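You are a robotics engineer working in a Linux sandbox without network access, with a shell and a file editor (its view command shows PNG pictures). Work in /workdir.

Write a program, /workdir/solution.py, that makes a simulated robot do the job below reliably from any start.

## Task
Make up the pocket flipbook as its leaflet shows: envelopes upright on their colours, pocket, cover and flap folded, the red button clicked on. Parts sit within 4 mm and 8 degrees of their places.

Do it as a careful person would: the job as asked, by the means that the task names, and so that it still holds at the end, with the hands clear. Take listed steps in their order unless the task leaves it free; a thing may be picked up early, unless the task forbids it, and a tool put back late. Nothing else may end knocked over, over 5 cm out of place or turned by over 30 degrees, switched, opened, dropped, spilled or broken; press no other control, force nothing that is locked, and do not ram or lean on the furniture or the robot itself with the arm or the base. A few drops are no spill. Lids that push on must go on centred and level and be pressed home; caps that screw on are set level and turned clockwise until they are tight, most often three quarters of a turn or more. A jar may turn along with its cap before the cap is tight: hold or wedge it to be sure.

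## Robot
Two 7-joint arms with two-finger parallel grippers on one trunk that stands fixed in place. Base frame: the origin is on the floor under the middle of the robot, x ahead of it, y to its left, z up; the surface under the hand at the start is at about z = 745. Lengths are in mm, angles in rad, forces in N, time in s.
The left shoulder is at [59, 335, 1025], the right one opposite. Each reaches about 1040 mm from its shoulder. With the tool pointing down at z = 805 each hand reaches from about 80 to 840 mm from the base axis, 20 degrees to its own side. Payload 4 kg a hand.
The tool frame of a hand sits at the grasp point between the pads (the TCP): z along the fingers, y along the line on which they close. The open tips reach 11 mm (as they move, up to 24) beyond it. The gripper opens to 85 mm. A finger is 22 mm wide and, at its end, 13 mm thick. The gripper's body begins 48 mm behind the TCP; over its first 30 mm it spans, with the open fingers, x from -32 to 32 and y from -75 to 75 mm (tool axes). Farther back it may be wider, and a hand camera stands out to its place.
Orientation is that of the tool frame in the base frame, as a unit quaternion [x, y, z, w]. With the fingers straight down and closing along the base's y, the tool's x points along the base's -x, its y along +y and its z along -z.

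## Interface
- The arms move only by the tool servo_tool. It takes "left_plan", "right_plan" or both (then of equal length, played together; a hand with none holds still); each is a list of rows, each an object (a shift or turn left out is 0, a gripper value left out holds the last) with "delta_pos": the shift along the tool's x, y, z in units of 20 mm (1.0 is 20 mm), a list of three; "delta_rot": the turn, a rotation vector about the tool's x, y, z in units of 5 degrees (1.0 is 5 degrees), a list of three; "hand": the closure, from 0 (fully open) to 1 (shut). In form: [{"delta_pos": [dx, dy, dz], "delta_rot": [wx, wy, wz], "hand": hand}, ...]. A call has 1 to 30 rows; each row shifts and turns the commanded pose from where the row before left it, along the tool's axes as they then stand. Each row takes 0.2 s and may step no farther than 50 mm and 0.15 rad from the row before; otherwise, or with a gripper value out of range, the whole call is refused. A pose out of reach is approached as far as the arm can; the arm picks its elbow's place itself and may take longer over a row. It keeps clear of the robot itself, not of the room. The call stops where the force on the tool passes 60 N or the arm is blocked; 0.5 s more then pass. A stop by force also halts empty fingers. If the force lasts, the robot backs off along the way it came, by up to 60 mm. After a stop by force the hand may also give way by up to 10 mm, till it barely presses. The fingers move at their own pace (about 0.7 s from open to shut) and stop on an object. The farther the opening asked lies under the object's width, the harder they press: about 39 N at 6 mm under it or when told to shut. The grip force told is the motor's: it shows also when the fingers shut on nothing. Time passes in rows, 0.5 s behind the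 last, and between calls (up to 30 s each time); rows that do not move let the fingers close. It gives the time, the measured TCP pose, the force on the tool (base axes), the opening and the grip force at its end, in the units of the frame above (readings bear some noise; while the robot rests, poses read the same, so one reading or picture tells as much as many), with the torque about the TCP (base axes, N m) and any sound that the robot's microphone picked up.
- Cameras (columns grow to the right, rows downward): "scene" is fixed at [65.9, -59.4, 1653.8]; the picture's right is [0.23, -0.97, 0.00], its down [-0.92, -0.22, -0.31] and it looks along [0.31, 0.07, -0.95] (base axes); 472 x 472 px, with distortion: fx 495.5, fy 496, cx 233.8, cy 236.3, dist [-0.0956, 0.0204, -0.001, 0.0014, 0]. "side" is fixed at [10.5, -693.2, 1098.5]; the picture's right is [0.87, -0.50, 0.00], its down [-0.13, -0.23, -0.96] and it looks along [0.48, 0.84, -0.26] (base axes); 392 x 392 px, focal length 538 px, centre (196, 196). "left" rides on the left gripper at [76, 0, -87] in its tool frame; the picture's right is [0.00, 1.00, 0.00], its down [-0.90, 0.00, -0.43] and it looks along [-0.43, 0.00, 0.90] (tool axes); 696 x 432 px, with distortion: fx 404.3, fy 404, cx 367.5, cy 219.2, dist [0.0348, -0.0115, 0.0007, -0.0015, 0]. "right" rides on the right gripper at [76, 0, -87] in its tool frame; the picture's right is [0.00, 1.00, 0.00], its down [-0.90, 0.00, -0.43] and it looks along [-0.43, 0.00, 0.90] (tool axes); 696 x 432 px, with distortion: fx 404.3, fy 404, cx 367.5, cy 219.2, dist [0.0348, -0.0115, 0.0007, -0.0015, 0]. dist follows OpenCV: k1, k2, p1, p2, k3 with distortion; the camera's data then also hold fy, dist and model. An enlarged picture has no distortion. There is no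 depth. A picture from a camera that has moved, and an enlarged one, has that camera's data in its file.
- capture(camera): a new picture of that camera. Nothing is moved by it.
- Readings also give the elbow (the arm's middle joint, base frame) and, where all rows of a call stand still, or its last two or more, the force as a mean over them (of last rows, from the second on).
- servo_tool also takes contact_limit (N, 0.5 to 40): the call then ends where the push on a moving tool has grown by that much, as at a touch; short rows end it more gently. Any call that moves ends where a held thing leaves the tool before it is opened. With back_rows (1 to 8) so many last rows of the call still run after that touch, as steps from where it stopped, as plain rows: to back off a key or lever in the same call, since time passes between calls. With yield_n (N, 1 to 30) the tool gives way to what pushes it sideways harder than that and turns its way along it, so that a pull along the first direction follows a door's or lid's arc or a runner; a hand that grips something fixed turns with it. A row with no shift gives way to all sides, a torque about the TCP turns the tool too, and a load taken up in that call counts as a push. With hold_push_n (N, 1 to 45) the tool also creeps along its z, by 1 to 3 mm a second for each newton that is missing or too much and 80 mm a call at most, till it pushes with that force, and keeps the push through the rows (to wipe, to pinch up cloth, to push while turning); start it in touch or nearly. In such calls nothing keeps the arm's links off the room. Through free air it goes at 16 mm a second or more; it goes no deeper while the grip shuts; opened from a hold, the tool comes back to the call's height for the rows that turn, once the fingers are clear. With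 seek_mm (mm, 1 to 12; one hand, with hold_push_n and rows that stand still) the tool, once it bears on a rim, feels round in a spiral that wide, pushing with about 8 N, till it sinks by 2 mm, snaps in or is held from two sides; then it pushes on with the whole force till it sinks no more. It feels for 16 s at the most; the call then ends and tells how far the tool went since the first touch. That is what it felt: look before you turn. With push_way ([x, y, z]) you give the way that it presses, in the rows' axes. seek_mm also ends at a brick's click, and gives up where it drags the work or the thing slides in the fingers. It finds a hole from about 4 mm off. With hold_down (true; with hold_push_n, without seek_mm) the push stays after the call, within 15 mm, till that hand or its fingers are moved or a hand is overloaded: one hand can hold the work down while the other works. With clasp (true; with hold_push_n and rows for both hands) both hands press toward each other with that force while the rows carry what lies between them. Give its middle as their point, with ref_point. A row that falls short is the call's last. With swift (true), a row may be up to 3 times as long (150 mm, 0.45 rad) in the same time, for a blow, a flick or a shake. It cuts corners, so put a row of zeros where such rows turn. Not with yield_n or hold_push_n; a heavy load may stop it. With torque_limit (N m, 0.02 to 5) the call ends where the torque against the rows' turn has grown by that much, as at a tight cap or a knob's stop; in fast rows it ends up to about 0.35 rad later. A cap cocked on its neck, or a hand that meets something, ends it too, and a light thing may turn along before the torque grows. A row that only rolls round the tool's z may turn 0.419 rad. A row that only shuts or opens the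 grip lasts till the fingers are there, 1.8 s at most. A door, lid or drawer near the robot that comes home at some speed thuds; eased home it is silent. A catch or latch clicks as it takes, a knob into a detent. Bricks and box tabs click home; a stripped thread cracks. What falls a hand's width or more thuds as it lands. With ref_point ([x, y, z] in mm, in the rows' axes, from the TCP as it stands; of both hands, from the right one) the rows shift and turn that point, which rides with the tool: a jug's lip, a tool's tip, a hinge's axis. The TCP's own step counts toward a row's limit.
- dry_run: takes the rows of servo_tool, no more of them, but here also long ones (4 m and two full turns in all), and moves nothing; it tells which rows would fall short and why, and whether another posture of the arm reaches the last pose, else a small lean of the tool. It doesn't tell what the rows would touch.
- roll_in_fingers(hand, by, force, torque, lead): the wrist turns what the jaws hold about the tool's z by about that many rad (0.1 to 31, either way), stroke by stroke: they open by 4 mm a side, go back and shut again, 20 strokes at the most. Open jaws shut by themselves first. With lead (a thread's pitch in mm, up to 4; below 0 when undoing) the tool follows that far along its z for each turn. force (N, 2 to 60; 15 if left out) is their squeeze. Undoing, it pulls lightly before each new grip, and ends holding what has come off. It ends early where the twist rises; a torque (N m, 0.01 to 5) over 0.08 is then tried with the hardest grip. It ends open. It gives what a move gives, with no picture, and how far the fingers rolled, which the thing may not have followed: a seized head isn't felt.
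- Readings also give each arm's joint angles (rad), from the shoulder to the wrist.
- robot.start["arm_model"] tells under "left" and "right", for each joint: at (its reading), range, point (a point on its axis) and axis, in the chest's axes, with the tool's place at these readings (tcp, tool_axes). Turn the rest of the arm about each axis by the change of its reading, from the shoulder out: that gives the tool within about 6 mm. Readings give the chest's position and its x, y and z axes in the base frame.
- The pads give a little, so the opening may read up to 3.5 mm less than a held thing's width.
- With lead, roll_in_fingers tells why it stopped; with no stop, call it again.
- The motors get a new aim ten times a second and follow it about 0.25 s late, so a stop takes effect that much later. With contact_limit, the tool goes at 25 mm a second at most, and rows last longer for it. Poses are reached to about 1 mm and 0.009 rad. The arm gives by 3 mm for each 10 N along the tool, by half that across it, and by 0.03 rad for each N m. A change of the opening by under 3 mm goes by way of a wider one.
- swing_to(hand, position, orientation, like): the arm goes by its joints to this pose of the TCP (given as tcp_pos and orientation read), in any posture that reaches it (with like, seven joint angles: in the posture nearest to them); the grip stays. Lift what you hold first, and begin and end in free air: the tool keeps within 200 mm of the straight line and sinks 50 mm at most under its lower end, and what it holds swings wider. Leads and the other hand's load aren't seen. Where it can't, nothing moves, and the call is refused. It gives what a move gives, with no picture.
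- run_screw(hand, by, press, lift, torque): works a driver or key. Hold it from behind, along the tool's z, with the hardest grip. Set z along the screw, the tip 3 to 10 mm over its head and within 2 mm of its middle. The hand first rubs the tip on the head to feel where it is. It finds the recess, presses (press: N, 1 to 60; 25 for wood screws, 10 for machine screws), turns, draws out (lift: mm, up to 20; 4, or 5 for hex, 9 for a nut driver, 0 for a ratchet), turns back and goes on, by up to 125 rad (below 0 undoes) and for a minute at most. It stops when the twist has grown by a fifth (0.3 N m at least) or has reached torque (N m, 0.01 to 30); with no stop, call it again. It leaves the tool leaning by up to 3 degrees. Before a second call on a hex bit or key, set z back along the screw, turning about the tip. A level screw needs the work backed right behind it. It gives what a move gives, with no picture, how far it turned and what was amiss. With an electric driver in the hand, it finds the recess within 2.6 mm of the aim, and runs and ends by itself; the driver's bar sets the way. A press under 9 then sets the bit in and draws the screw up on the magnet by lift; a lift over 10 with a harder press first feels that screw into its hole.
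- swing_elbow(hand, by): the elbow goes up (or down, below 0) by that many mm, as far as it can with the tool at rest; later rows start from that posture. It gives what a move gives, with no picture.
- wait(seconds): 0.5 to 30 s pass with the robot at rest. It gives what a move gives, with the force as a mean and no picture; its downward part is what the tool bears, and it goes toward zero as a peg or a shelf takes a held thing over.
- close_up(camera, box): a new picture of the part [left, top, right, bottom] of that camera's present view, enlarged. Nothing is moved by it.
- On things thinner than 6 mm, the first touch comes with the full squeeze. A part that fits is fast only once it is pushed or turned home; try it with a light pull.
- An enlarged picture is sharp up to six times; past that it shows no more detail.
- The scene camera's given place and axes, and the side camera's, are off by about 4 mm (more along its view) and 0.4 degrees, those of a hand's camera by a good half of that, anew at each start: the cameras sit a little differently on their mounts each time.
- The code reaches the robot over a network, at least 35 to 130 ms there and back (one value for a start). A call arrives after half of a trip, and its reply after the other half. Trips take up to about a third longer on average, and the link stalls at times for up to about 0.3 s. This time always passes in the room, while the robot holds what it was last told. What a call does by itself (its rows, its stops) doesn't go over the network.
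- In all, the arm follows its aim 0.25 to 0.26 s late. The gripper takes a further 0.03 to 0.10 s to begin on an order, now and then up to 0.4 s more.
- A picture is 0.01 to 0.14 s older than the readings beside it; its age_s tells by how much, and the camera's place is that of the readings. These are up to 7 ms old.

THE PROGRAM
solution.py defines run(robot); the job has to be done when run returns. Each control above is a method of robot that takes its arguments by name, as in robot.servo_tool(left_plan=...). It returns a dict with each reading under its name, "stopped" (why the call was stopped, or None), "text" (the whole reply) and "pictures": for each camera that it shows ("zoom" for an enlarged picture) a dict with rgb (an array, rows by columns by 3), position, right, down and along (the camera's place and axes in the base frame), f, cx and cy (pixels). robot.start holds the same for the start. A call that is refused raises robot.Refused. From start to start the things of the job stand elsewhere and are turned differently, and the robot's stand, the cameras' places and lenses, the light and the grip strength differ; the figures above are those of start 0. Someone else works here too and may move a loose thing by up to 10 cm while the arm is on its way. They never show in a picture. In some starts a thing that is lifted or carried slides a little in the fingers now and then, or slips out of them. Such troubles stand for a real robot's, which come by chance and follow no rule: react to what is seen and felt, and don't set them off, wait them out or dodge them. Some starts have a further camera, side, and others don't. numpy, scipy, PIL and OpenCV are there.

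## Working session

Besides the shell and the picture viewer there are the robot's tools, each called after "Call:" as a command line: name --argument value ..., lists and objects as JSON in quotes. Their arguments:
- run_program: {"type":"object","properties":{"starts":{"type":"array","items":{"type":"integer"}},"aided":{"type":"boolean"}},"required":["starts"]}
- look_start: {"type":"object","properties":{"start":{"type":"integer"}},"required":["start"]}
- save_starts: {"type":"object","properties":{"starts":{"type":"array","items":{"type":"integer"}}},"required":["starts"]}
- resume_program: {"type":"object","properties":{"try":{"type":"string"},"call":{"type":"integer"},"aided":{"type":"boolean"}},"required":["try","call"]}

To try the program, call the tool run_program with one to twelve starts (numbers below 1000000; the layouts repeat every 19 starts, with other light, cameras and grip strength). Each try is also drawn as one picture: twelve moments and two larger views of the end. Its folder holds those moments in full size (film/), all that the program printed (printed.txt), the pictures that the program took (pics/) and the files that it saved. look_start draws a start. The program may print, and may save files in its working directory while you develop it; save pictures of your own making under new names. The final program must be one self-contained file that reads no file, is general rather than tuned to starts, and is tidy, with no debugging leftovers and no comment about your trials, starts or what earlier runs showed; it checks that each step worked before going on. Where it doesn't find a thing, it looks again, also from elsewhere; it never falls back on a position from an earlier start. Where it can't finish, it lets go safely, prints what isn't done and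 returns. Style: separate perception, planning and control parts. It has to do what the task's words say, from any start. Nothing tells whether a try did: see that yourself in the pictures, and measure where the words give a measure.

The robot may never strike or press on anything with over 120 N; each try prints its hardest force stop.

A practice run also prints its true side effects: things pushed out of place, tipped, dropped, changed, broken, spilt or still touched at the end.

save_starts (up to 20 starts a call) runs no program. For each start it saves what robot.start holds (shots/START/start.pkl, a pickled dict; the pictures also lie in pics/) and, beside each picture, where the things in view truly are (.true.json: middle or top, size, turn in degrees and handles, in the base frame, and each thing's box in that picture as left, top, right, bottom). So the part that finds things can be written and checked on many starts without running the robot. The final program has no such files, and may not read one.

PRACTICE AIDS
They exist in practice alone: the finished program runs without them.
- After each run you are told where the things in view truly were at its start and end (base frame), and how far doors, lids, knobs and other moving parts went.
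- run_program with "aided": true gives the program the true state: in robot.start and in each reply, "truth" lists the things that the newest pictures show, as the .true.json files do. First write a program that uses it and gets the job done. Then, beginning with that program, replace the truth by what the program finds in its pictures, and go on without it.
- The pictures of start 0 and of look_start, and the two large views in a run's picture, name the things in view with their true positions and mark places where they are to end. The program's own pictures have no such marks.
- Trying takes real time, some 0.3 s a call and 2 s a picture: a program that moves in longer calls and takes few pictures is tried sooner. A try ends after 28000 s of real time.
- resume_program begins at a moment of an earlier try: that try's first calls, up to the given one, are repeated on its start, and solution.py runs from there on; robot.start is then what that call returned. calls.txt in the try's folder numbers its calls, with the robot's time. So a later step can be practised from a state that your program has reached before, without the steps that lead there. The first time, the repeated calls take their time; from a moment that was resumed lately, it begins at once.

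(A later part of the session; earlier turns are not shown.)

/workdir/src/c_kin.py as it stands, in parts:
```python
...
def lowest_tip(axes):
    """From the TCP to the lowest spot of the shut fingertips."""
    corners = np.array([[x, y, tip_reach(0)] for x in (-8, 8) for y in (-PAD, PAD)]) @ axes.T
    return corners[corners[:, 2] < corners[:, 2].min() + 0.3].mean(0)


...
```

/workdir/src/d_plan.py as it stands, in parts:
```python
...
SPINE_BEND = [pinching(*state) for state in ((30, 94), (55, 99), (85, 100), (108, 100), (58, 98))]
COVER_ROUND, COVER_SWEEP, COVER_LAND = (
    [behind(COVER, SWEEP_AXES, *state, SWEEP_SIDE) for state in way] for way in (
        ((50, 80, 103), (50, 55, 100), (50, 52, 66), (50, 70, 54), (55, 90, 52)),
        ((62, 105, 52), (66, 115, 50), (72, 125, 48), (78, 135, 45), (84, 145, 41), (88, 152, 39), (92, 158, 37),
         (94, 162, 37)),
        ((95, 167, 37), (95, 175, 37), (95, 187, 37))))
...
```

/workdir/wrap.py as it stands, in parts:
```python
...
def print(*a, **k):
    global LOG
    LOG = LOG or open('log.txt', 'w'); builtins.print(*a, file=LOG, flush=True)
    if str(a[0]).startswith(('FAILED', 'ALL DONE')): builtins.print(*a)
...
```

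```bash
cd /workdir && cat wrap.py build.py lg.sh; ls; ls tries 2>/dev/null | tail -15
```

```text
# ---- development wrapper
import pickle, time, base64, traceback
from PIL import Image
np.set_printoptions(precision=1, suppress=True, linewidth=170)
class Tap:
    def __init__(s, robot, n): s.r = robot; s.start = robot.start; s.Refused = robot.Refused; s.n = n; s.truth = []
    def __getattr__(s, name):
        f = getattr(s.r, name)
        def call(**kw):
            s.n += 1
            try: o = f(**kw)
            except s.Refused as e: s.n -= 1; print('  refused', name, str(e)[:60]); raise
            s.truth = o.get('truth', s.truth)
            if name in ('servo_tool', 'swing_to'):
                t = [e for e in o['text'].split('chest axes')[-1].split('\n')[1:] if 'changed by as much' not in e and e.strip()]
                if t or (o['stopped'] and 'changed by as much' not in o['stopped']): print('  >>', s.n, name, (o['stopped'] or '')[:150], [e[:150] for e in t])
            return o
        return call
J = None
import builtins
LOG = None
def print(*a, **k):
    global LOG
    LOG = LOG or open('log.txt', 'w'); builtins.print(*a, file=LOG, flush=True)
    if str(a[0]).startswith(('FAILED', 'ALL DONE')): builtins.print(*a)
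def caller(k=2):
    import sys
    f = sys._getframe(k); names = []
    while f and len(names) < 2:
        if f.f_code.co_name not in ('call', 'go', 'shift', 'follow', '<lambda>', 'w'): names.append(f.f_code.co_name)
        f = f.f_back
    return '<'.join(names)
_wrap = Eyes.wrap
def wrap_save(self, camera, picture):
    v = _wrap(self, camera, picture); name = f'v{self.robot.n:03d}_{camera}'
    Image.fromarray(picture['rgb']).save(name + '.png')
    d = {k: x for k, x in picture.items() if k != 'rgb'}
    d.update(truth=self.robot.truth, mount=v.mount, corr=self.corrections[camera].copy(), book=J.book and (*J.book.origin[:2], J.book.yaw),
             hands=[((a.pos, a.rot), a.width) for a in self.arms.values()] if camera in self.arms else [])
    pickle.dump(d, open(name + '.pkl', 'wb')); return v
Eyes.wrap = wrap_save
CAMS = {}
def info(tag, c=(-10, -5, 25), r=100):
    T = []
    for cam in ('side', 'scene'):
        if cam not in CAMS: continue
        v = CAMS[cam]; p = J.book.at(c); px = v.project(p); h = r * v.scale(p)
        b = np.clip([px - h, px + h], 0, v.size).astype(int)
        if np.any(b[1] - b[0] < 20): continue
        o = J.body.robot.close_up(camera=cam, box=b.ravel().tolist()); T += o.get('truth', [])
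        Image.fromarray(o['pictures']['zoom']['rgb']).save(f'i{J.body.robot.n:03d}_{tag}_{cam}.png')
    global INFO; INFO = T
    d = {t['name'].split()[-1]: t['now'] for t in T if 'now' in t}
    bk = [(J.book.local(t['centre'])[:2], round(t['yaw'] - J.book.yaw, 1), t['tilt']) for t in T if t['name'] == 'scored flipbook']
    print('   #', tag, ' '.join(f'{k[0]}{d[k]:.0f}' for k in ('gusset', 'pocket', 'spine', 'cover', 'wing', 'flap') if k in d), *(bk[0] if bk else ()), flush=True)
def log(cls, name, show):
    f = getattr(cls, name)
    def w(self, *a, **k):
        r = f(self, *a, **k); show(self, r, a, k); return r
    setattr(cls, name, w)
def at(a): return J.book.local(tips_at([0, 0, 0], a.rot, a.width)[0] * -1 + a.pos if a.width > 3 else a.tip)
def arm_line(tag):
    def show(a, r, args, k):
        print(f' {a.robot.n} {caller(3)} {a.name[0]} {tag}', '' if r is None else r, at(a), 'F', np.round(a.force @ J.book.rot), f'w{a.width:.1f}/{a.squeeze:.0f}')
        if caller(3).split('<')[0] in WATCH or caller(3).split('<')[-1] in WATCH: info(tag)
    return show
for n in ('touch', 'press', 'grip'): log(Arm, n, lambda a, r, args, k, n=n: J.book and arm_line(n)(a, r, args, k))
log(Arm, 'follow', lambda a, r, args, k: len(args[0]) > 1 and arm_line('follow')(a, r, args, k))
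def fm(F): return F and f'({F.origin[0]:.1f},{F.origin[1]:.1f},{F.yaw:.1f},h{F.height:.0f})'
def err(F, key):
    t = [t for t in J.body.robot.truth if key(t['name'])]
    if not t or not F: return ''
    t = min(t, key=lambda t: np.linalg.norm(t['centre'] - F.origin)); return f"err {F.local(t['centre'])[:2]} {wrap(t['yaw'] - F.yaw):.1f}"
log(Finder, 'see', lambda s, r, a, k: print(f' {s.body.robot.n} see', a[0], r, fm(s.things[a[0]]), err(s.things[a[0]], lambda n: ('button' if a[0] == 'button' else 'hook') in n)))
log(Finder, 'still_there', lambda s, r, a, k: r or print(f' {s.body.robot.n} NOT still there', a[0]))
log(Job, 'take', lambda s, r, a, k: r or print(f' {s.body.robot.n} TAKE FAILED', a[0], len(s.planner.balked), at(a[1]), a[1].force))
log(Job, 'envelope_offset', lambda s, r, a, k: print(f' offset {r:.1f}'))
for n in ('shows_pocket_folded', 'shows_book_shut'):
    globals()[n] = (lambda f, n: lambda *a: (r := f(*a), print('  ', n, r))[0])(globals()[n], n)
log(Finder, 'see_book', lambda s, r, a, k: print(f' {s.body.robot.n} book', r, fm(s.book), f'{s.cover_angle:.1f}', err(s.book, lambda n: n == 'scored flipbook')))
log(Finder, 'survey', lambda s, r, a, k: print(' corr', *s.eyes.corrections.values(), 'book', fm(s.book), 'leaflet', fm(s.room.leaflet)))
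log(Planner, 'book_place', lambda s, r, a, k: print(' book_place', a[0].local(r[0].origin)[:2], round(wrap(r[0].yaw - a[0].yaw)), r[1], f'{s.book_cost(*r):.1f}'))
log(Planner, 'button_place', lambda s, r, a, k: print(' button_place', a[2].local(a[0].origin)[:2], r and a[2].local(r.origin)[:2]))
for n in ('find_pin', 'find_snowflake', 'measure_button'):
    def mk(f, n):
        def w(*a, **k):
            r = f(*a, **k)
            if n == 'find_pin' or k.get('held'): print('  ', n, r is not None and J.book.local(getattr(r, 'origin', r)), [(t['name'][-6:], J.book.local(t['centre'])) for t in J.body.robot.truth if t['name'] in ('scored flipbook', 'closure button')])
            elif n == 'find_snowflake' and a[3] > 3: print('   snowflake', r is not None and (r - a[2]) @ J.book.rot)
            return r
        return w
    globals()[n] = mk(globals()[n], n)
def state():
    f = J.finder; fr = lambda F: F and (*map(float, F.origin[:2]), F.yaw, F.height); bl = lambda B: [(fr(b[0]), *b[1:]) for b in B]
    return dict(book=fr(f.book), angle=f.cover_angle, things={k: fr(v) for k, v in f.things.items()}, corr=f.eyes.corrections, leaflet=fr(J.room.leaflet),
                rests=bl(J.room.rests), kit=bl(J.room.kit), table=J.room.table, az=J.flap_azimuth, goal=fr(J.goal), aims={h: (a.aim, a.aim_rot) for h, a in J.body.arms.items()},
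                start={k: v for k, v in J.body.robot.start.items() if k in ('arm_model', 'chest position')}, rd={k: v for k, v in J.left.readings.items() if k.startswith(('left_', 'right_'))},
                cams=PICS, n=J.body.robot.n)
def run(robot):
    global J, PICS
    S = pickle.loads(base64.b64decode(STATE)) if STATE else None
    if S:
        for k, v in {**S['start'], **S['rd']}.items(): robot.start.setdefault(k, v)
    tap = Tap(robot, S['n'] if S else 0); J = Job(tap)
    PICS = S['cams'] if S else {c: {**p, 'rgb': p['rgb'].shape} for c, p in robot.start['pictures'].items() if c in ('side', 'scene')}
    for c, p in PICS.items(): CAMS[c] = View({**p, 'rgb': np.zeros(p['rgb'])}, np.eye(3), np.zeros(5))
    if S:
        fr = lambda t: t and Frame(*t); f = J.finder; bl = lambda B: [(fr(b[0]), *b[1:]) for b in B]
        f.book, f.cover_angle, f.things = fr(S['book']), S['angle'], {k: fr(v) for k, v in S['things'].items()}; f.eyes.corrections.update({k: v[:5] for k, v in S['corr'].items()})
        J.room.leaflet, J.room.rests, J.room.kit, J.room.table, J.flap_azimuth = fr(S['leaflet']), bl(S['rests']), bl(S['kit']), S['table'], S['az']
        J.goal = fr(S['goal'])
        for h, a in J.body.arms.items(): a.aim, a.aim_rot = S['aims'][h]
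    log(Arm, 'settle', lambda a, r, args, k: caller(3).startswith('feel_for_pin') and k.get('within') and (info('probe', (19, 0, 20), 40), print('   true button-pin', [J.book.local(t['centre'])[:2] - J.book.local(b['centre'])[:2] - [19, 0] for t in INFO if 'button' in t['name'] for b in INFO if b['name'] == 'scored flipbook'][:1])))
    if 'experiment' in globals(): return experiment(J)
    for k, (name, step) in enumerate(J.steps()):
        if k < FIRST: continue
        if k > LAST: break
        pickle.dump(state(), open(f'state{k}.pkl', 'wb')); print(f'== {k} {name} @call {tap.n} t={J.left.readings["t"]:.0f}', flush=True)
        try: step()
        except (Failed, robot.Refused) as e:
            print('FAILED', name, e); J.book and info('failed')
            with suppress(Failed, robot.Refused): J.let_go()
            return
        if k >= 6: info(f'done{k}')
    print('ALL DONE', tap.n, J.left.readings['t'])
"""build.py final | dev [first=K from=RUN last=K watch=a,b exp=file]"""
import sys,glob,base64,pickle,re
src=''.join(open(f).read() for f in sorted(glob.glob('/workdir/src/[a-f]_*.py')))
src=re.sub(r'\n{4,}','\n\n\n',src)
o=dict(a.split('=') for a in sys.argv[2:])
if sys.argv[1]=='dev':
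    first=int(o.get('first',0)); st=''
    if 'from' in o:
        f=glob.glob(f"/workdir/runs/{o['from']}*/state{first}.pkl")[0]; b=open(f,'rb').read(); st=base64.b64encode(b).decode(); print('resume',f.split('/')[3],'call',pickle.loads(b)['n'])
    src+=f"\nFIRST={first};LAST={int(o.get('last',99))};WATCH={o.get('watch','').split(',')!r};STATE={st!r}\n"+open('/workdir/wrap.py').read()
    if 'exp' in o: src+=open(o['exp']).read()
compile(src,'solution.py','exec'); open('/workdir/solution.py','w').write(src)
# lg.sh RUN [from-step [to-step]]
f=$(ls -d /workdir/runs/$1*/log.txt | head -1)
awk -v a=${2:-0} -v b=${3:-99} '/^== /{k=$2} k>=a&&k<=b' $f | grep -v "travel<" | sed 's/<[a-z_]*//; s/  */ /g; s/\[ /[/g; s/\. / /g; s/\.\]/]/g; s/-0 /0 /g' | cut -c1-${4:-170}
build.py
coll.py
collect.py
d1.py
dev.py
e1.py
ed.py
exp.py
exp_a.py
expl.py
hh.py
kin.py
lay.json
layouts.py
lg.sh
lib0.py
lib1.py
mk.sh
mkx.py
mock.py
mont.py
old
ov.py
pics
rectify.py
runs
shots
solution.py
src
start0
t1.py
t10.py
t11.py
t12.py
t13.py
t14.py
t15.py
t16.py
t17.py
t2.py
t3.py
t4.py
t5.py
t6.py
t7.py
t8.py
t9.py
top.py
view
wrap.py
```

```bash
cd /workdir && ls runs | tail -50 | tr '\n' ' '; for d in runs/055*; do echo "#### $d"; sh lg.sh $(basename $d) 7 7 150; done | head -230
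```

```text
034_start12 035_start12 036_start12 037_start12 038_start12 039_start12 040_start12 041_start12 042_start12 043_start12 044_start12 045_start12 046_start12 048_start23 048_start26 048_start5 049_start12 050_start12 051_start12 051_start3 051_start5 052_start13 052_start16 052_start22 052_start31 052_start4 052_start7 053_start20 053_start21 053_start25 053_start27 053_start28 053_start29 053_start30 053_start33 053_start34 053_start36 053_start37 053_start38 054_start33 055_start22 055_start40 055_start42 055_start46 055_start47 055_start49 055_start51 055_start52 055_start55 055_start56 #### runs/055_start22
#### runs/055_start40
== 7 the cover @call 210 t=454
 214 crease l touch True [-110.3 29.2 5.6] F [0 1 -1] w64.0/0
 215 crease l press [-101.4 30.1 5.5] F [-4 1 2] w65.6/3
 216 crease l press [-38.2 29.6 77.8] F [0 1 -1] w64.2/0
 218 pinch_cover l follow False [-120.8 28.8 20.7] F [0 0 1] w50.0/0
 219 pinch_cover l follow False [-53.3 30.2 55.7] F [0 0 0] w50.0/0
 220 pinch_cover l grip [-53.4 29.9 52.9] F [-1 -1 -0] w4.1/20
 221 fold_cover l follow False [-39.2 29.6 57.5] F [0 -2 -0] w4.1/20
 224 hold r touch True [50.4 -39.4 2.8] F [0 1 1] w0.0/15
 225 hold r press [50.1 -39.3 1.6] F [1 -2 13] w0.0/15
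 226 fold_cover l grip [-39.4 30.2 59.5] F [0 0 0] w40.3/0
 228 fold_cover l follow False [-61.2 36.5 61.1] F [0 0 0] w0.0/14
 229 fold_cover l follow False [-7.3 36.7 21.4] F [0 1 -0] w0.0/15
 231 fold_cover r follow False [72.5 20.5 16.2] F [0 0 1] w0.0/15
 232 hold r touch True [72.2 20.6 2.8] F [-1 1 1] w0.0/15
 233 hold r press [72.6 20.8 1.7] F [3 0 16] w0.0/10
 234 land l follow True [-5.2 37.1 15.9] F [-1 1 2] w0.0/15
 235 seat l press [-5.3 37 15 ] F [-1 0 7] w0.0/15
 236 seat l press [-6.1 36.9 14.3] F [0 0 8] w0.0/15
 237 seat l press [-6.2 37.2 10.4] F [-6 0 8] w0.0/15
 238 fold_cover l press [-6 37.1 9.3] F [-5 0 11] w0.0/16
 # done7 g48 p130 s100 c80 w0 f0 [2.3 0 ] 1.0 0
#### runs/055_start42
== 7 the cover @call 182 t=365
 186 crease l touch True [-108.9 29.2 5.9] F [0 -1 0] w64.4/0
 187 crease l press [-101.3 30.1 5.5] F [-3 2 2] w64.3/2
 188 crease l press [-34.8 29.5 78 ] F [0 0 1] w64.1/0
 190 pinch_cover l follow False [-120.8 29.7 20.3] F [1 1 -0] w49.7/0
 191 pinch_cover l follow False [-53.8 29.5 53.6] F [0 0 0] w49.7/0
 192 pinch_cover l grip [-52.9 30.1 51.2] F [1 -1 -1] w3.8/33
 193 fold_cover l follow False [-38.6 30.1 56.4] F [0 -1 -0] w3.8/32
 196 hold r touch True [49.9 -39.5 2.7] F [2 0 1] w0.0/27
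 197 hold r press [49.9 -39.5 1.8] F [3 -1 13] w0.0/27
 198 fold_cover l grip [-38.5 30.4 58.8] F [1 1 -0] w40.0/0
 200 fold_cover l follow False [-60.6 36.3 59.5] F [0 0 1] w0.2/27
 201 fold_cover l follow False [-7.5 36.3 20.3] F [0 -1 0] w0.2/26
 203 fold_cover r follow False [72.2 20.9 13.8] F [1 1 -0] w0.0/27
 204 hold r touch True [72.1 20.8 2.8] F [1 0 1] w0.0/26
 205 hold r press [72 20.8 1.8] F [3 -1 12] w0.0/24
 206 land l follow True [-5.7 36.2 12 ] F [0 0 1] w0.2/27
 207 seat l press [-5.6 36.1 10 ] F [1 -2 7] w0.2/27
 208 fold_cover l press [-5.6 36.5 9.2] F [-2 -2 12] w0.2/26
 # done7 g48 p130 s91 c89 w0 f0 [4.2 -0.6] 0.9 0
#### runs/055_start46
== 7 the cover @call 216 t=471
 220 crease l touch True [-109.3 31 5.5] F [0 0 -1] w64.4/0
 221 crease l press [-101.9 31.7 5.2] F [-4 0 3] w65.1/4
 222 crease l press [-38.3 30.8 78.2] F [-1 -1 -0] w64.6/0
 224 pinch_cover l follow False [-120 30.1 20.4] F [1 0 -0] w50.5/0
 225 pinch_cover l follow False [-53.8 30.3 56 ] F [0 1 1] w50.5/0
 226 pinch_cover l grip [-53.5 29.5 51.9] F [0 0 0] w4.1/34
 227 fold_cover l follow False [-39.2 29.5 57.3] F [0 -2 -3] w4.1/33
 230 hold r touch True [49.7 -39.2 2.8] F [1 0 1] w0.0/28
 231 hold r press [49.8 -39.4 1.6] F [2 -1 14] w0.0/28
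 232 fold_cover l grip [-39 30 59.5] F [0 -1 -0] w39.9/0
 234 fold_cover l follow False [-61.1 36.4 60.2] F [0 0 0] w0.0/27
 235 fold_cover l follow False [-6.6 35.6 21.1] F [0 0 1] w0.0/28
 237 fold_cover r follow False [71.1 20.3 15.4] F [0 -1 -0] w0.0/28
 238 hold r touch True [71.4 20.2 2.9] F [0 0 1] w0.0/28
 239 hold r press [71.7 20.1 1.7] F [4 -1 16] w0.0/24
 240 land l follow True [-5.6 36.2 16.2] F [-1 0 2] w0.0/28
 241 seat l press [-5.5 36.2 15 ] F [-1 0 7] w0.0/28
 242 seat l press [-6.2 36.1 14.2] F [0 0 8] w0.0/27
 243 seat l press [-6.9 36.2 10.1] F [-5 -1 7] w0.0/27
 244 fold_cover l press [-6.9 36.5 9.4] F [-6 -3 12] w0.0/27
 # done7 g44 p133 s100 c80 w0 f0 [1.7 -0.4] 0.2 0
#### runs/055_start47
== 7 the cover @call 175 t=349
 179 crease l touch True [-109 29.1 5.6] F [0 0 -1] w64.0/0
 180 crease l press [-101.4 29.6 5.6] F [-4 1 1] w65.3/3
 181 crease l press [-33.8 29.4 78.2] F [-1 0 1] w64.0/1
 183 pinch_cover l follow False [-120.9 30.3 20.9] F [0 0 1] w50.4/0
 184 pinch_cover l follow False [-53.6 29.3 54.9] F [-1 0 0] w50.4/1
 185 pinch_cover l grip [-53.2 29.6 52.3] F [0 -1 -0] w4.1/21
 186 fold_cover l follow False [-37.5 29.4 57.7] F [0 0 -1] w4.1/21
 189 hold r touch True [50.1 -39.6 2.8] F [0 0 2] w0.0/16
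 190 hold r press [50.3 -39.6 1.6] F [3 -1 13] w0.0/16
 191 fold_cover l grip [-37.8 29.3 59.8] F [0 1 0] w40.3/0
 193 fold_cover l follow False [-60.1 35.8 61.2] F [0 1 -0] w0.0/16
 194 fold_cover l follow False [-5.7 35.7 21.3] F [-1 0 0] w0.0/16
 196 fold_cover r follow False [72.5 20.4 14.9] F [0 -1 -0] w0.0/16
 197 hold r touch True [72.3 20.5 3 ] F [1 0 2] w0.0/16
 198 hold r press [72.4 20.4 1.6] F [4 -1 15] w0.0/11
 199 land l follow True [-5.4 35.9 15.8] F [-1 0 2] w0.0/16
 200 seat l press [-5.1 35.7 14.2] F [-1 -2 8] w0.0/16
 201 seat l press [-7.4 35.5 12.1] F [-2 1 4] w0.0/16
 202 seat l press [-4.2 36.4 10.2] F [-4 -1 7] w0.0/16
 203 fold_cover l press [-4.4 36.5 9.5] F [-5 0 12] w0.0/16
 # done7 g46 p132 s100 c80 w0 f0 [5.7 -2.2] 1.5 0
#### runs/055_start49
== 7 the cover @call 203 t=457
 207 crease l touch True [-109.3 29.6 5.8] F [0 -1 0] w64.6/0
 208 crease l press [-101.1 30.4 5.4] F [-6 0 2] w65.8/4
 209 crease l press [-39.3 29.9 78.5] F [0 0 0] w64.3/0
 211 pinch_cover l follow False [-119.8 28.9 21.2] F [0 0 0] w50.7/0
 212 pinch_cover l follow False [-53.7 30 55.1] F [0 -1 0] w50.7/0
 213 pinch_cover l grip [-53.5 30 51.4] F [0 -1 -0] w3.9/31
 214 fold_cover l follow False [-38.2 29.9 57 ] F [1 -2 -1] w3.9/30
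 217 hold r touch True [50.3 -39.8 2.7] F [1 0 1] w0.2/24
 218 hold r press [50.4 -40 1.5] F [0 -1 15] w0.2/24
 219 fold_cover l grip [-38.6 30.4 59.3] F [-2 0 0] w40.1/0
 221 fold_cover l follow False [-60 35.9 60.3] F [0 0 0] w0.2/25
 222 fold_cover l follow False [-6.3 36.4 21.1] F [0 1 0] w0.2/25
 224 fold_cover r follow False [73.2 20.2 15.9] F [0 -1 -1] w0.2/24
 225 hold r touch True [72.9 20.1 2.7] F [0 0 2] w0.2/24
 226 hold r press [72.9 19.8 1.7] F [2 -2 15] w0.2/21
 227 land l follow True [-5.7 37.2 15.8] F [1 -1 2] w0.2/25
 228 seat l press [-5.7 37.2 14 ] F [-2 0 8] w0.2/25
 229 seat l press [-6 37.1 13.9] F [0 0 8] w0.2/25
 230 seat l press [-6.5 37.2 10.4] F [-4 -1 6] w0.2/25
 231 fold_cover l press [-6.4 37 9.3] F [-5 -2 10] w0.2/25
 # done7 g45 p133 s100 c80 w0 f0 [3.4 -0.4] 0.5 0
#### runs/055_start51
== 7 the cover @call 213 t=490
 217 crease l touch True [-109.1 29.5 5.5] F [0 0 0] w64.7/0
 218 crease l press [-101.7 30.2 5.2] F [-5 0 2] w65.6/3
 219 crease l press [-37.2 29.8 78.1] F [1 0 -0] w64.2/0
 221 pinch_cover l follow False [-121.6 30 20.4] F [0 1 -0] w50.4/0
 222 pinch_cover l follow False [-54.2 29.3 56.4] F [0 0 1] w50.4/0
 223 pinch_cover l grip [-53.9 29.7 53.5] F [-1 0 1] w4.0/23
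 224 fold_cover l follow False [-39.5 29.6 58.5] F [-1 1 1] w4.0/23
 227 hold r touch True [49.6 -39.9 2.7] F [1 0 1] w0.1/17
 228 hold r press [49.5 -39.5 1.6] F [1 -2 12] w0.1/17
 229 fold_cover l grip [-39.3 29.6 60.6] F [-1 0 -1] w40.2/0
 231 fold_cover l follow False [-61.1 35.7 61 ] F [0 0 0] w0.1/17
 232 fold_cover l follow False [-6.9 35.9 22.2] F [-1 0 0] w0.1/17
 234 fold_cover r follow False [70.9 21 15.3] F [0 -1 0] w0.1/17
 235 hold r touch True [71.1 20.9 2.9] F [0 0 2] w0.1/17
 236 hold r press [70.9 21 1.6] F [2 -3 13] w0.1/13
 237 land l follow True [-5.7 35.9 16.3] F [0 0 2] w0.1/17
 238 seat l press [-5.6 36 14.8] F [-1 0 7] w0.1/18
 239 seat l press [-8.4 36.3 12.6] F [0 0 2] w0.1/18
 240 seat l press [-4.5 37 9.9] F [-6 -2 9] w0.1/18
 241 fold_cover l press [-4.3 37.1 9.4] F [-6 -2 11] w0.1/18
 # done7 g43 p134 s100 c80 w0 f0 [1.8 0.8] 0.4 0
#### runs/055_start52
== 7 the cover @call 179 t=369
 183 crease l touch True [-109.4 29.9 5.6] F [0 1 1] w64.5/0
 184 crease l press [-101.4 29.7 5.4] F [-4 -1 3] w65.3/3
 185 crease l press [-39.8 29.2 78.1] F [-1 0 0] w64.5/0
 187 pinch_cover l follow False [-121.2 29.6 21.4] F [0 0 1] w50.3/0
 188 pinch_cover l follow False [-54.3 30.1 56.1] F [0 0 1] w50.3/0
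 189 pinch_cover l grip [-53.1 30.3 53.2] F [0 1 0] w3.9/42
 190 fold_cover l follow False [-39.4 30 57.9] F [0 1 0] w3.9/43
 193 hold r touch True [51 -40.1 2.8] F [0 0 1] w0.0/34
 194 hold r press [51.1 -39.9 1.7] F [2 -2 14] w0.0/35
 195 fold_cover l grip [-38.9 29.6 59.6] F [0 -1 -0] w39.7/0
 197 fold_cover l follow False [-61.2 36.1 60 ] F [0 0 0] w0.0/35
 198 fold_cover l follow False [-6.6 35.8 21.3] F [0 0 1] w0.0/34
 200 fold_cover r follow False [73.5 20.6 15 ] F [0 -1 -0] w0.0/34
 201 hold r touch True [72.9 20.5 2.6] F [0 0 1] w0.0/35
 202 hold r press [73.2 20.5 1.6] F [1 -2 14] w0.0/33
 203 land l follow True [-5.2 36.3 11.7] F [0 0 3] w0.0/34
 204 seat l press [-5.2 36.1 9.8] F [-1 -1 6] w0.0/34
 205 fold_cover l press [-5.3 36.2 9.1] F [-4 0 12] w0.0/35
 # done7 g46 p132 s100 c80 w0 f0 [3.4 -1 ] 0.4 0
#### runs/055_start55
== 7 the cover @call 185 t=343
 189 crease l touch True [-110.4 29.2 5.6] F [0 0 0] w64.1/0
 190 crease l press [-101.2 30.4 5.4] F [-3 -1 2] w65.1/2
 191 crease l press [-35.5 30.5 77.8] F [1 0 0] w64.0/0
 193 pinch_cover l follow False [-120 29.1 20.1] F [0 0 1] w50.0/0
 194 pinch_cover l follow False [-51.6 29.7 56 ] F [0 -1 0] w50.0/0
 195 pinch_cover l grip [-52.2 29.2 52.5] F [-2 -1 -1] w3.9/36
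 196 fold_cover l follow False [-37.1 29.3 58.2] F [-1 -1 1] w3.9/36
 199 hold r touch True [49.7 -40.1 2.9] F [0 0 2] w0.0/29
 200 hold r press [49.7 -40.1 1.4] F [2 0 14] w0.0/29
 201 fold_cover l grip [-37.1 29.8 59.6] F [1 0 -0] w40.1/0
 203 fold_cover l follow False [-58.8 35.5 60.8] F [0 0 0] w0.0/28
 204 fold_cover l follow False [-5.2 36.4 21.8] F [-1 0 -0] w0.0/29
 206 fold_cover r follow False [71.1 19.4 15 ] F [0 0 -0] w0.0/30
 207 hold r touch True [70.8 20 2.8] F [0 1 1] w0.0/29
 208 hold r press [70.6 19.6 1.7] F [4 0 15] w0.0/26
 209 land l follow True [-3.8 36.7 16.4] F [0 0 2] w0.0/29
 210 seat l press [-3.1 36.7 15.1] F [-1 -1 8] w0.0/29
 211 seat l press [-3.2 36.7 14.9] F [2 0 9] w0.0/29
 212 seat l press [-3.1 36.6 14.8] F [0 0 8] w0.0/29
 213 seat l press [-4.8 36.8 14.8] F [2 0 7] w0.0/29
 214 seat l press [-2.2 36.6 14 ] F [-1 0 7] w0.0/29
 215 seat l press [-5.8 36.5 12.4] F [2 0 7] w0.0/29
 216 seat l press [-4.2 37 12.4] F [-8 -1 8] w0.0/29
 218 land l follow True [-6.3 36.4 14.9] F [-1 1 0] w0.0/29
 219 seat l press [-6 36 13.7] F [0 -1 6] w0.0/29
 220 seat l press [-5.8 36.1 13.3] F [2 -1 8] w0.0/29
 221 seat l press [-5.7 36.2 13.3] F [0 -1 7] w0.0/29
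 222 seat l press [-8.8 36.5 12.3] F [2 0 8] w0.0/29
 223 seat l press [-7.9 36.7 11.6] F [-6 -3 7] w0.0/29
 224 seat l press [-8.1 36.8 11.6] F [-2 -1 8] w0.0/29
 225 seat l press [-4.6 38.2 12.5] F [-8 -2 8] w0.0/29
FAILED the cover the cover's hole did not go on the stud
 # failed g28 p126 s133 c31 w0 f0 [1.9 1.6] 0.0 0
#### runs/055_start56
== 7 the cover @call 196 t=351
 200 crease l touch True [-110.7 29.5 5.7] F [0 0 0] w64.4/0
 201 crease l press [-102.1 30.1 5.1] F [-5 1 2] w64.7/3
 202 crease l press [-39.2 29.8 78.2] F [0 0 0] w64.4/0
 204 pinch_cover l follow False [-121.7 28 20.4] F [0 0 -0] w50.8/0
 205 pinch_cover l follow False [-54.4 29.7 55.5] F [0 1 0] w50.8/0
 206 pinch_cover l grip [-53.9 30.3 51.7] F [0 0 0] w3.9/44
 207 fold_cover l follow False [-39.1 30 57.3] F [-1 3 3] w3.9/44
 210 hold r touch True [48.5 -40.4 2.8] F [1 1 1] w0.0/35
 211 hold r press [48.3 -40.5 1.4] F [2 0 12] w0.0/35
 212 fold_cover l grip [-38.8 29.5 58.8] F [0 0 -0] w39.8/0
 214 fold_cover l follow False [-61.1 37 59.3] F [0 1 -1] w0.1/35
 215 fold_cover l follow False [-6.3 35.2 20.3] F [0 1 -1] w0.1/36
 217 fold_cover r follow False [69.9 19.9 15 ] F [0 0 -0] w0.0/35
 218 hold r touch True [70.7 19.6 2.8] F [0 0 1] w0.0/36
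 219 hold r press [70.5 19.8 1.4] F [3 -1 17] w0.0/33
 220 land l follow True [-5.3 35.3 15.5] F [-1 0 2] w0.1/35
 221 seat l press [-6.9 35.9 11.5] F [0 1 3] w0.1/36
 222 fold_cover l press [-6.5 35.8 9.3] F [-3 -1 10] w0.1/35
 # done7 g44 p134 s100 c80 w0 f0 [2.4 -0.7] 0.8 0
```

```bash
cd /workdir && for d in runs/05[1-5]*; do n=$(basename $d); echo "$n $(sh lg.sh $n 7 7 150 | grep -E 'pinch_cover l grip|fold_cover l follow|land l follow|done7|failed|fold_cover l press' | sed 's/^ *[0-9]* //; s/ F \[[^]]*\]//; s/ w[0-9.]*\/[0-9]*//; s/fold_cover l //; s/pinch_cover l //; s/follow //; s/False //' | tr '\n' ' ')"; done; python - <<'E'
import glob,numpy as np
src=''.join(open(f).read() for f in sorted(glob.glob('src/[a-f]_*.py'))); exec(src)
np.set_printoptions(precision=1,suppress=True)
for p in SPINE_BEND: print(p[0]+p[1]@[0,0,24])
for p in COVER_SWEEP+COVER_LAND: print(p[0]+lowest_tip(p[1]))
E
```

```text
051_start12 
051_start3 
051_start5 
052_start13 [-120.1 29.1 21.1] [-52.8 29.8 57.4] [-40.7 29.4 57.6] [-62.4 34.7 60.8] [-9.5 36.7 20.2] True [-8.2 36.4 11.4] press [-8.4 36.7 9.2] # done7 g47 p131 s100 c80 w0 f0 [0.8 -0.9] 0.4 0 
052_start16 [-120.5 30.3 21.5] [-54.6 30.7 57.6] [-38.7 30 58.4] [-61.7 36.6 62 ] [-7.5 36.4 22.3] True [-5.6 37 12 ] press [-5.4 37.1 9.2] # done7 g45 p132 s100 c80 w0 f0 [2.8 -0.4] -0.3 0 
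052_start22 
052_start31 [-121.2 30.5 19.3] [-54.4 30.3 55.3] [-39.1 29.2 57.5] [-60.9 35.3 58.6] [-6.7 35.8 20.3] True [-4.9 35.9 15.5] press [-6.2 36.1 9.2] # done7 g45 p132 s100 c80 w0 f0 [5.9 -0.4] 0.7 0 
052_start4 
052_start7 [-120.3 30.7 22.5] [-52 29.9 55.4] [-38.4 30 57.1] [-60.4 35.7 61.3] [-8.3 37.5 21.7] True [-6.2 37.5 11.7] press [-6.2 37.1 9.2] # done7 g44 p134 s100 c80 w0 f0 [2.6 -0.3] 0.4 0 
053_start20 grip [-53.2 30.7 51.6] [-38 30.6 56.6] [-59.4 36 59.4] [-5.9 36 20.7] land l True [-4.5 35.8 16.1] press [-5.9 36.4 9.3] # done7 g44 p133 s100 c80 w0 f0 [1.3 0.3] -0.1 0 
053_start21 grip [-53 29.3 52.5] [-38.5 29.1 57.5] [-60 35.8 60 ] [-6 36.5 20.9] land l True [-5.2 37.1 12 ] press [-4.8 36.9 9.4] # done7 g48 p130 s93 c87 w0 f0 [1.7 1 ] 0.5 0 
053_start25 grip [-53.3 29.4 52.5] [-38.7 29.2 57.7] [-59.7 34.9 60.4] [-5.5 36 21.2] land l True [-4.4 36.1 15.7] press [-6.8 36.3 9.1] # done7 g45 p132 s100 c80 w0 f0 [4.8 -0.7] 0.1 0 
053_start27 
053_start28 
053_start29 grip [-53.9 29.6 52.6] [-39.4 29.7 57.7] [-60.1 36.2 59.9] [-6.4 36.2 21.6] land l True [-5.2 36 15.7] press [-7.1 36.1 9.2] # done7 g48 p130 s100 c80 w0 f0 [3.2 -1.4] 0.4 0 
053_start30 
053_start33 grip [-53.2 29.5 52.3] [-38.6 29.5 57.7] [-60.8 35.7 60.5] [-6.7 36.4 21.9] land l True [-5.3 36.6 11.8] press [-5.4 36.3 9.1] # done7 g46 p132 s100 c80 w0 f0 [4.9 0 ] 1.0 0 
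053_start34 grip [-53.6 30.8 52.4] [-39.3 30.3 57.5] [-60.5 35.4 59 ] [-6.7 35.8 21.7] land l True [-4.8 36.8 11.6] press [-4.4 36.7 9.2] # done7 g46 p132 s100 c80 w0 f0 [1.7 -0.6] 0.3 0 
053_start36 
053_start37 
053_start38 grip [-53.4 29.8 52.3] [-38.6 29.3 57.2] [-61.7 35.9 60 ] [-6.8 36.2 21.3] land l True [-6.3 37.2 14.5] press [-5.9 37.1 9 ] # done7 g46 p132 s100 c80 w0 f0 [1.4 1.1] 0.2 0 
054_start33 
055_start22 
055_start40 grip [-53.4 29.9 52.9] [-39.2 29.6 57.5] [-61.2 36.5 61.1] [-7.3 36.7 21.4] land l True [-5.2 37.1 15.9] press [-6 37.1 9.3] # done7 g48 p130 s100 c80 w0 f0 [2.3 0 ] 1.0 0 
055_start42 grip [-52.9 30.1 51.2] [-38.6 30.1 56.4] [-60.6 36.3 59.5] [-7.5 36.3 20.3] land l True [-5.7 36.2 12 ] press [-5.6 36.5 9.2] # done7 g48 p130 s91 c89 w0 f0 [4.2 -0.6] 0.9 0 
055_start46 grip [-53.5 29.5 51.9] [-39.2 29.5 57.3] [-61.1 36.4 60.2] [-6.6 35.6 21.1] land l True [-5.6 36.2 16.2] press [-6.9 36.5 9.4] # done7 g44 p133 s100 c80 w0 f0 [1.7 -0.4] 0.2 0 
055_start47 grip [-53.2 29.6 52.3] [-37.5 29.4 57.7] [-60.1 35.8 61.2] [-5.7 35.7 21.3] land l True [-5.4 35.9 15.8] press [-4.4 36.5 9.5] # done7 g46 p132 s100 c80 w0 f0 [5.7 -2.2] 1.5 0 
055_start49 grip [-53.5 30 51.4] [-38.2 29.9 57 ] [-60 35.9 60.3] [-6.3 36.4 21.1] land l True [-5.7 37.2 15.8] press [-6.4 37 9.3] # done7 g45 p133 s100 c80 w0 f0 [3.4 -0.4] 0.5 0 
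055_start51 grip [-53.9 29.7 53.5] [-39.5 29.6 58.5] [-61.1 35.7 61 ] [-6.9 35.9 22.2] land l True [-5.7 35.9 16.3] press [-4.3 37.1 9.4] # done7 g43 p134 s100 c80 w0 f0 [1.8 0.8] 0.4 0 
055_start52 grip [-53.1 30.3 53.2] [-39.4 30 57.9] [-61.2 36.1 60 ] [-6.6 35.8 21.3] land l True [-5.2 36.3 11.7] press [-5.3 36.2 9.1] # done7 g46 p132 s100 c80 w0 f0 [3.4 -1 ] 0.4 0 
055_start55 grip [-52.2 29.2 52.5] [-37.1 29.3 58.2] [-58.8 35.5 60.8] [-5.2 36.4 21.8] land l True [-3.8 36.7 16.4] land l True [-6.3 36.4 14.9] # failed g28 p126 s133 c31 w0 f0 [1.9 1.6] 0.0 0 
055_start56 grip [-53.9 30.3 51.7] [-39.1 30 57.3] [-61.1 37 59.3] [-6.3 35.2 20.3] land l True [-5.3 35.3 15.5] press [-6.5 35.8 9.3] # done7 g44 p134 s100 c80 w0 f0 [2.4 -0.7] 0.8 0 
[-45.5  30.   54.6]
[-38.6  30.   56.8]
[-33.5  30.   58.1]
[-30.1  30.   57.7]
[-39.1  30.   57.2]
[-42.4  36.   60.8]
[-31.7  36.   56.7]
[-22.4  36.   51.1]
[-15.4  36.   43.2]
[-11.1  36.   33.8]
[-9.1 36.  28. ]
[-8.6 36.  23.5]
[-7.3 36.  20.9]
[-6.2 36.  17.7]
[-5.4 36.  12.4]
[-5.5 36.   4.4]ls: cannot access '/workdir/runs/051_start12*/log.txt': No such file or directory
ls: cannot access '/workdir/runs/051_start3*/log.txt': No such file or directory
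ls: cannot access '/workdir/runs/051_start5*/log.txt': No such file or directory
```

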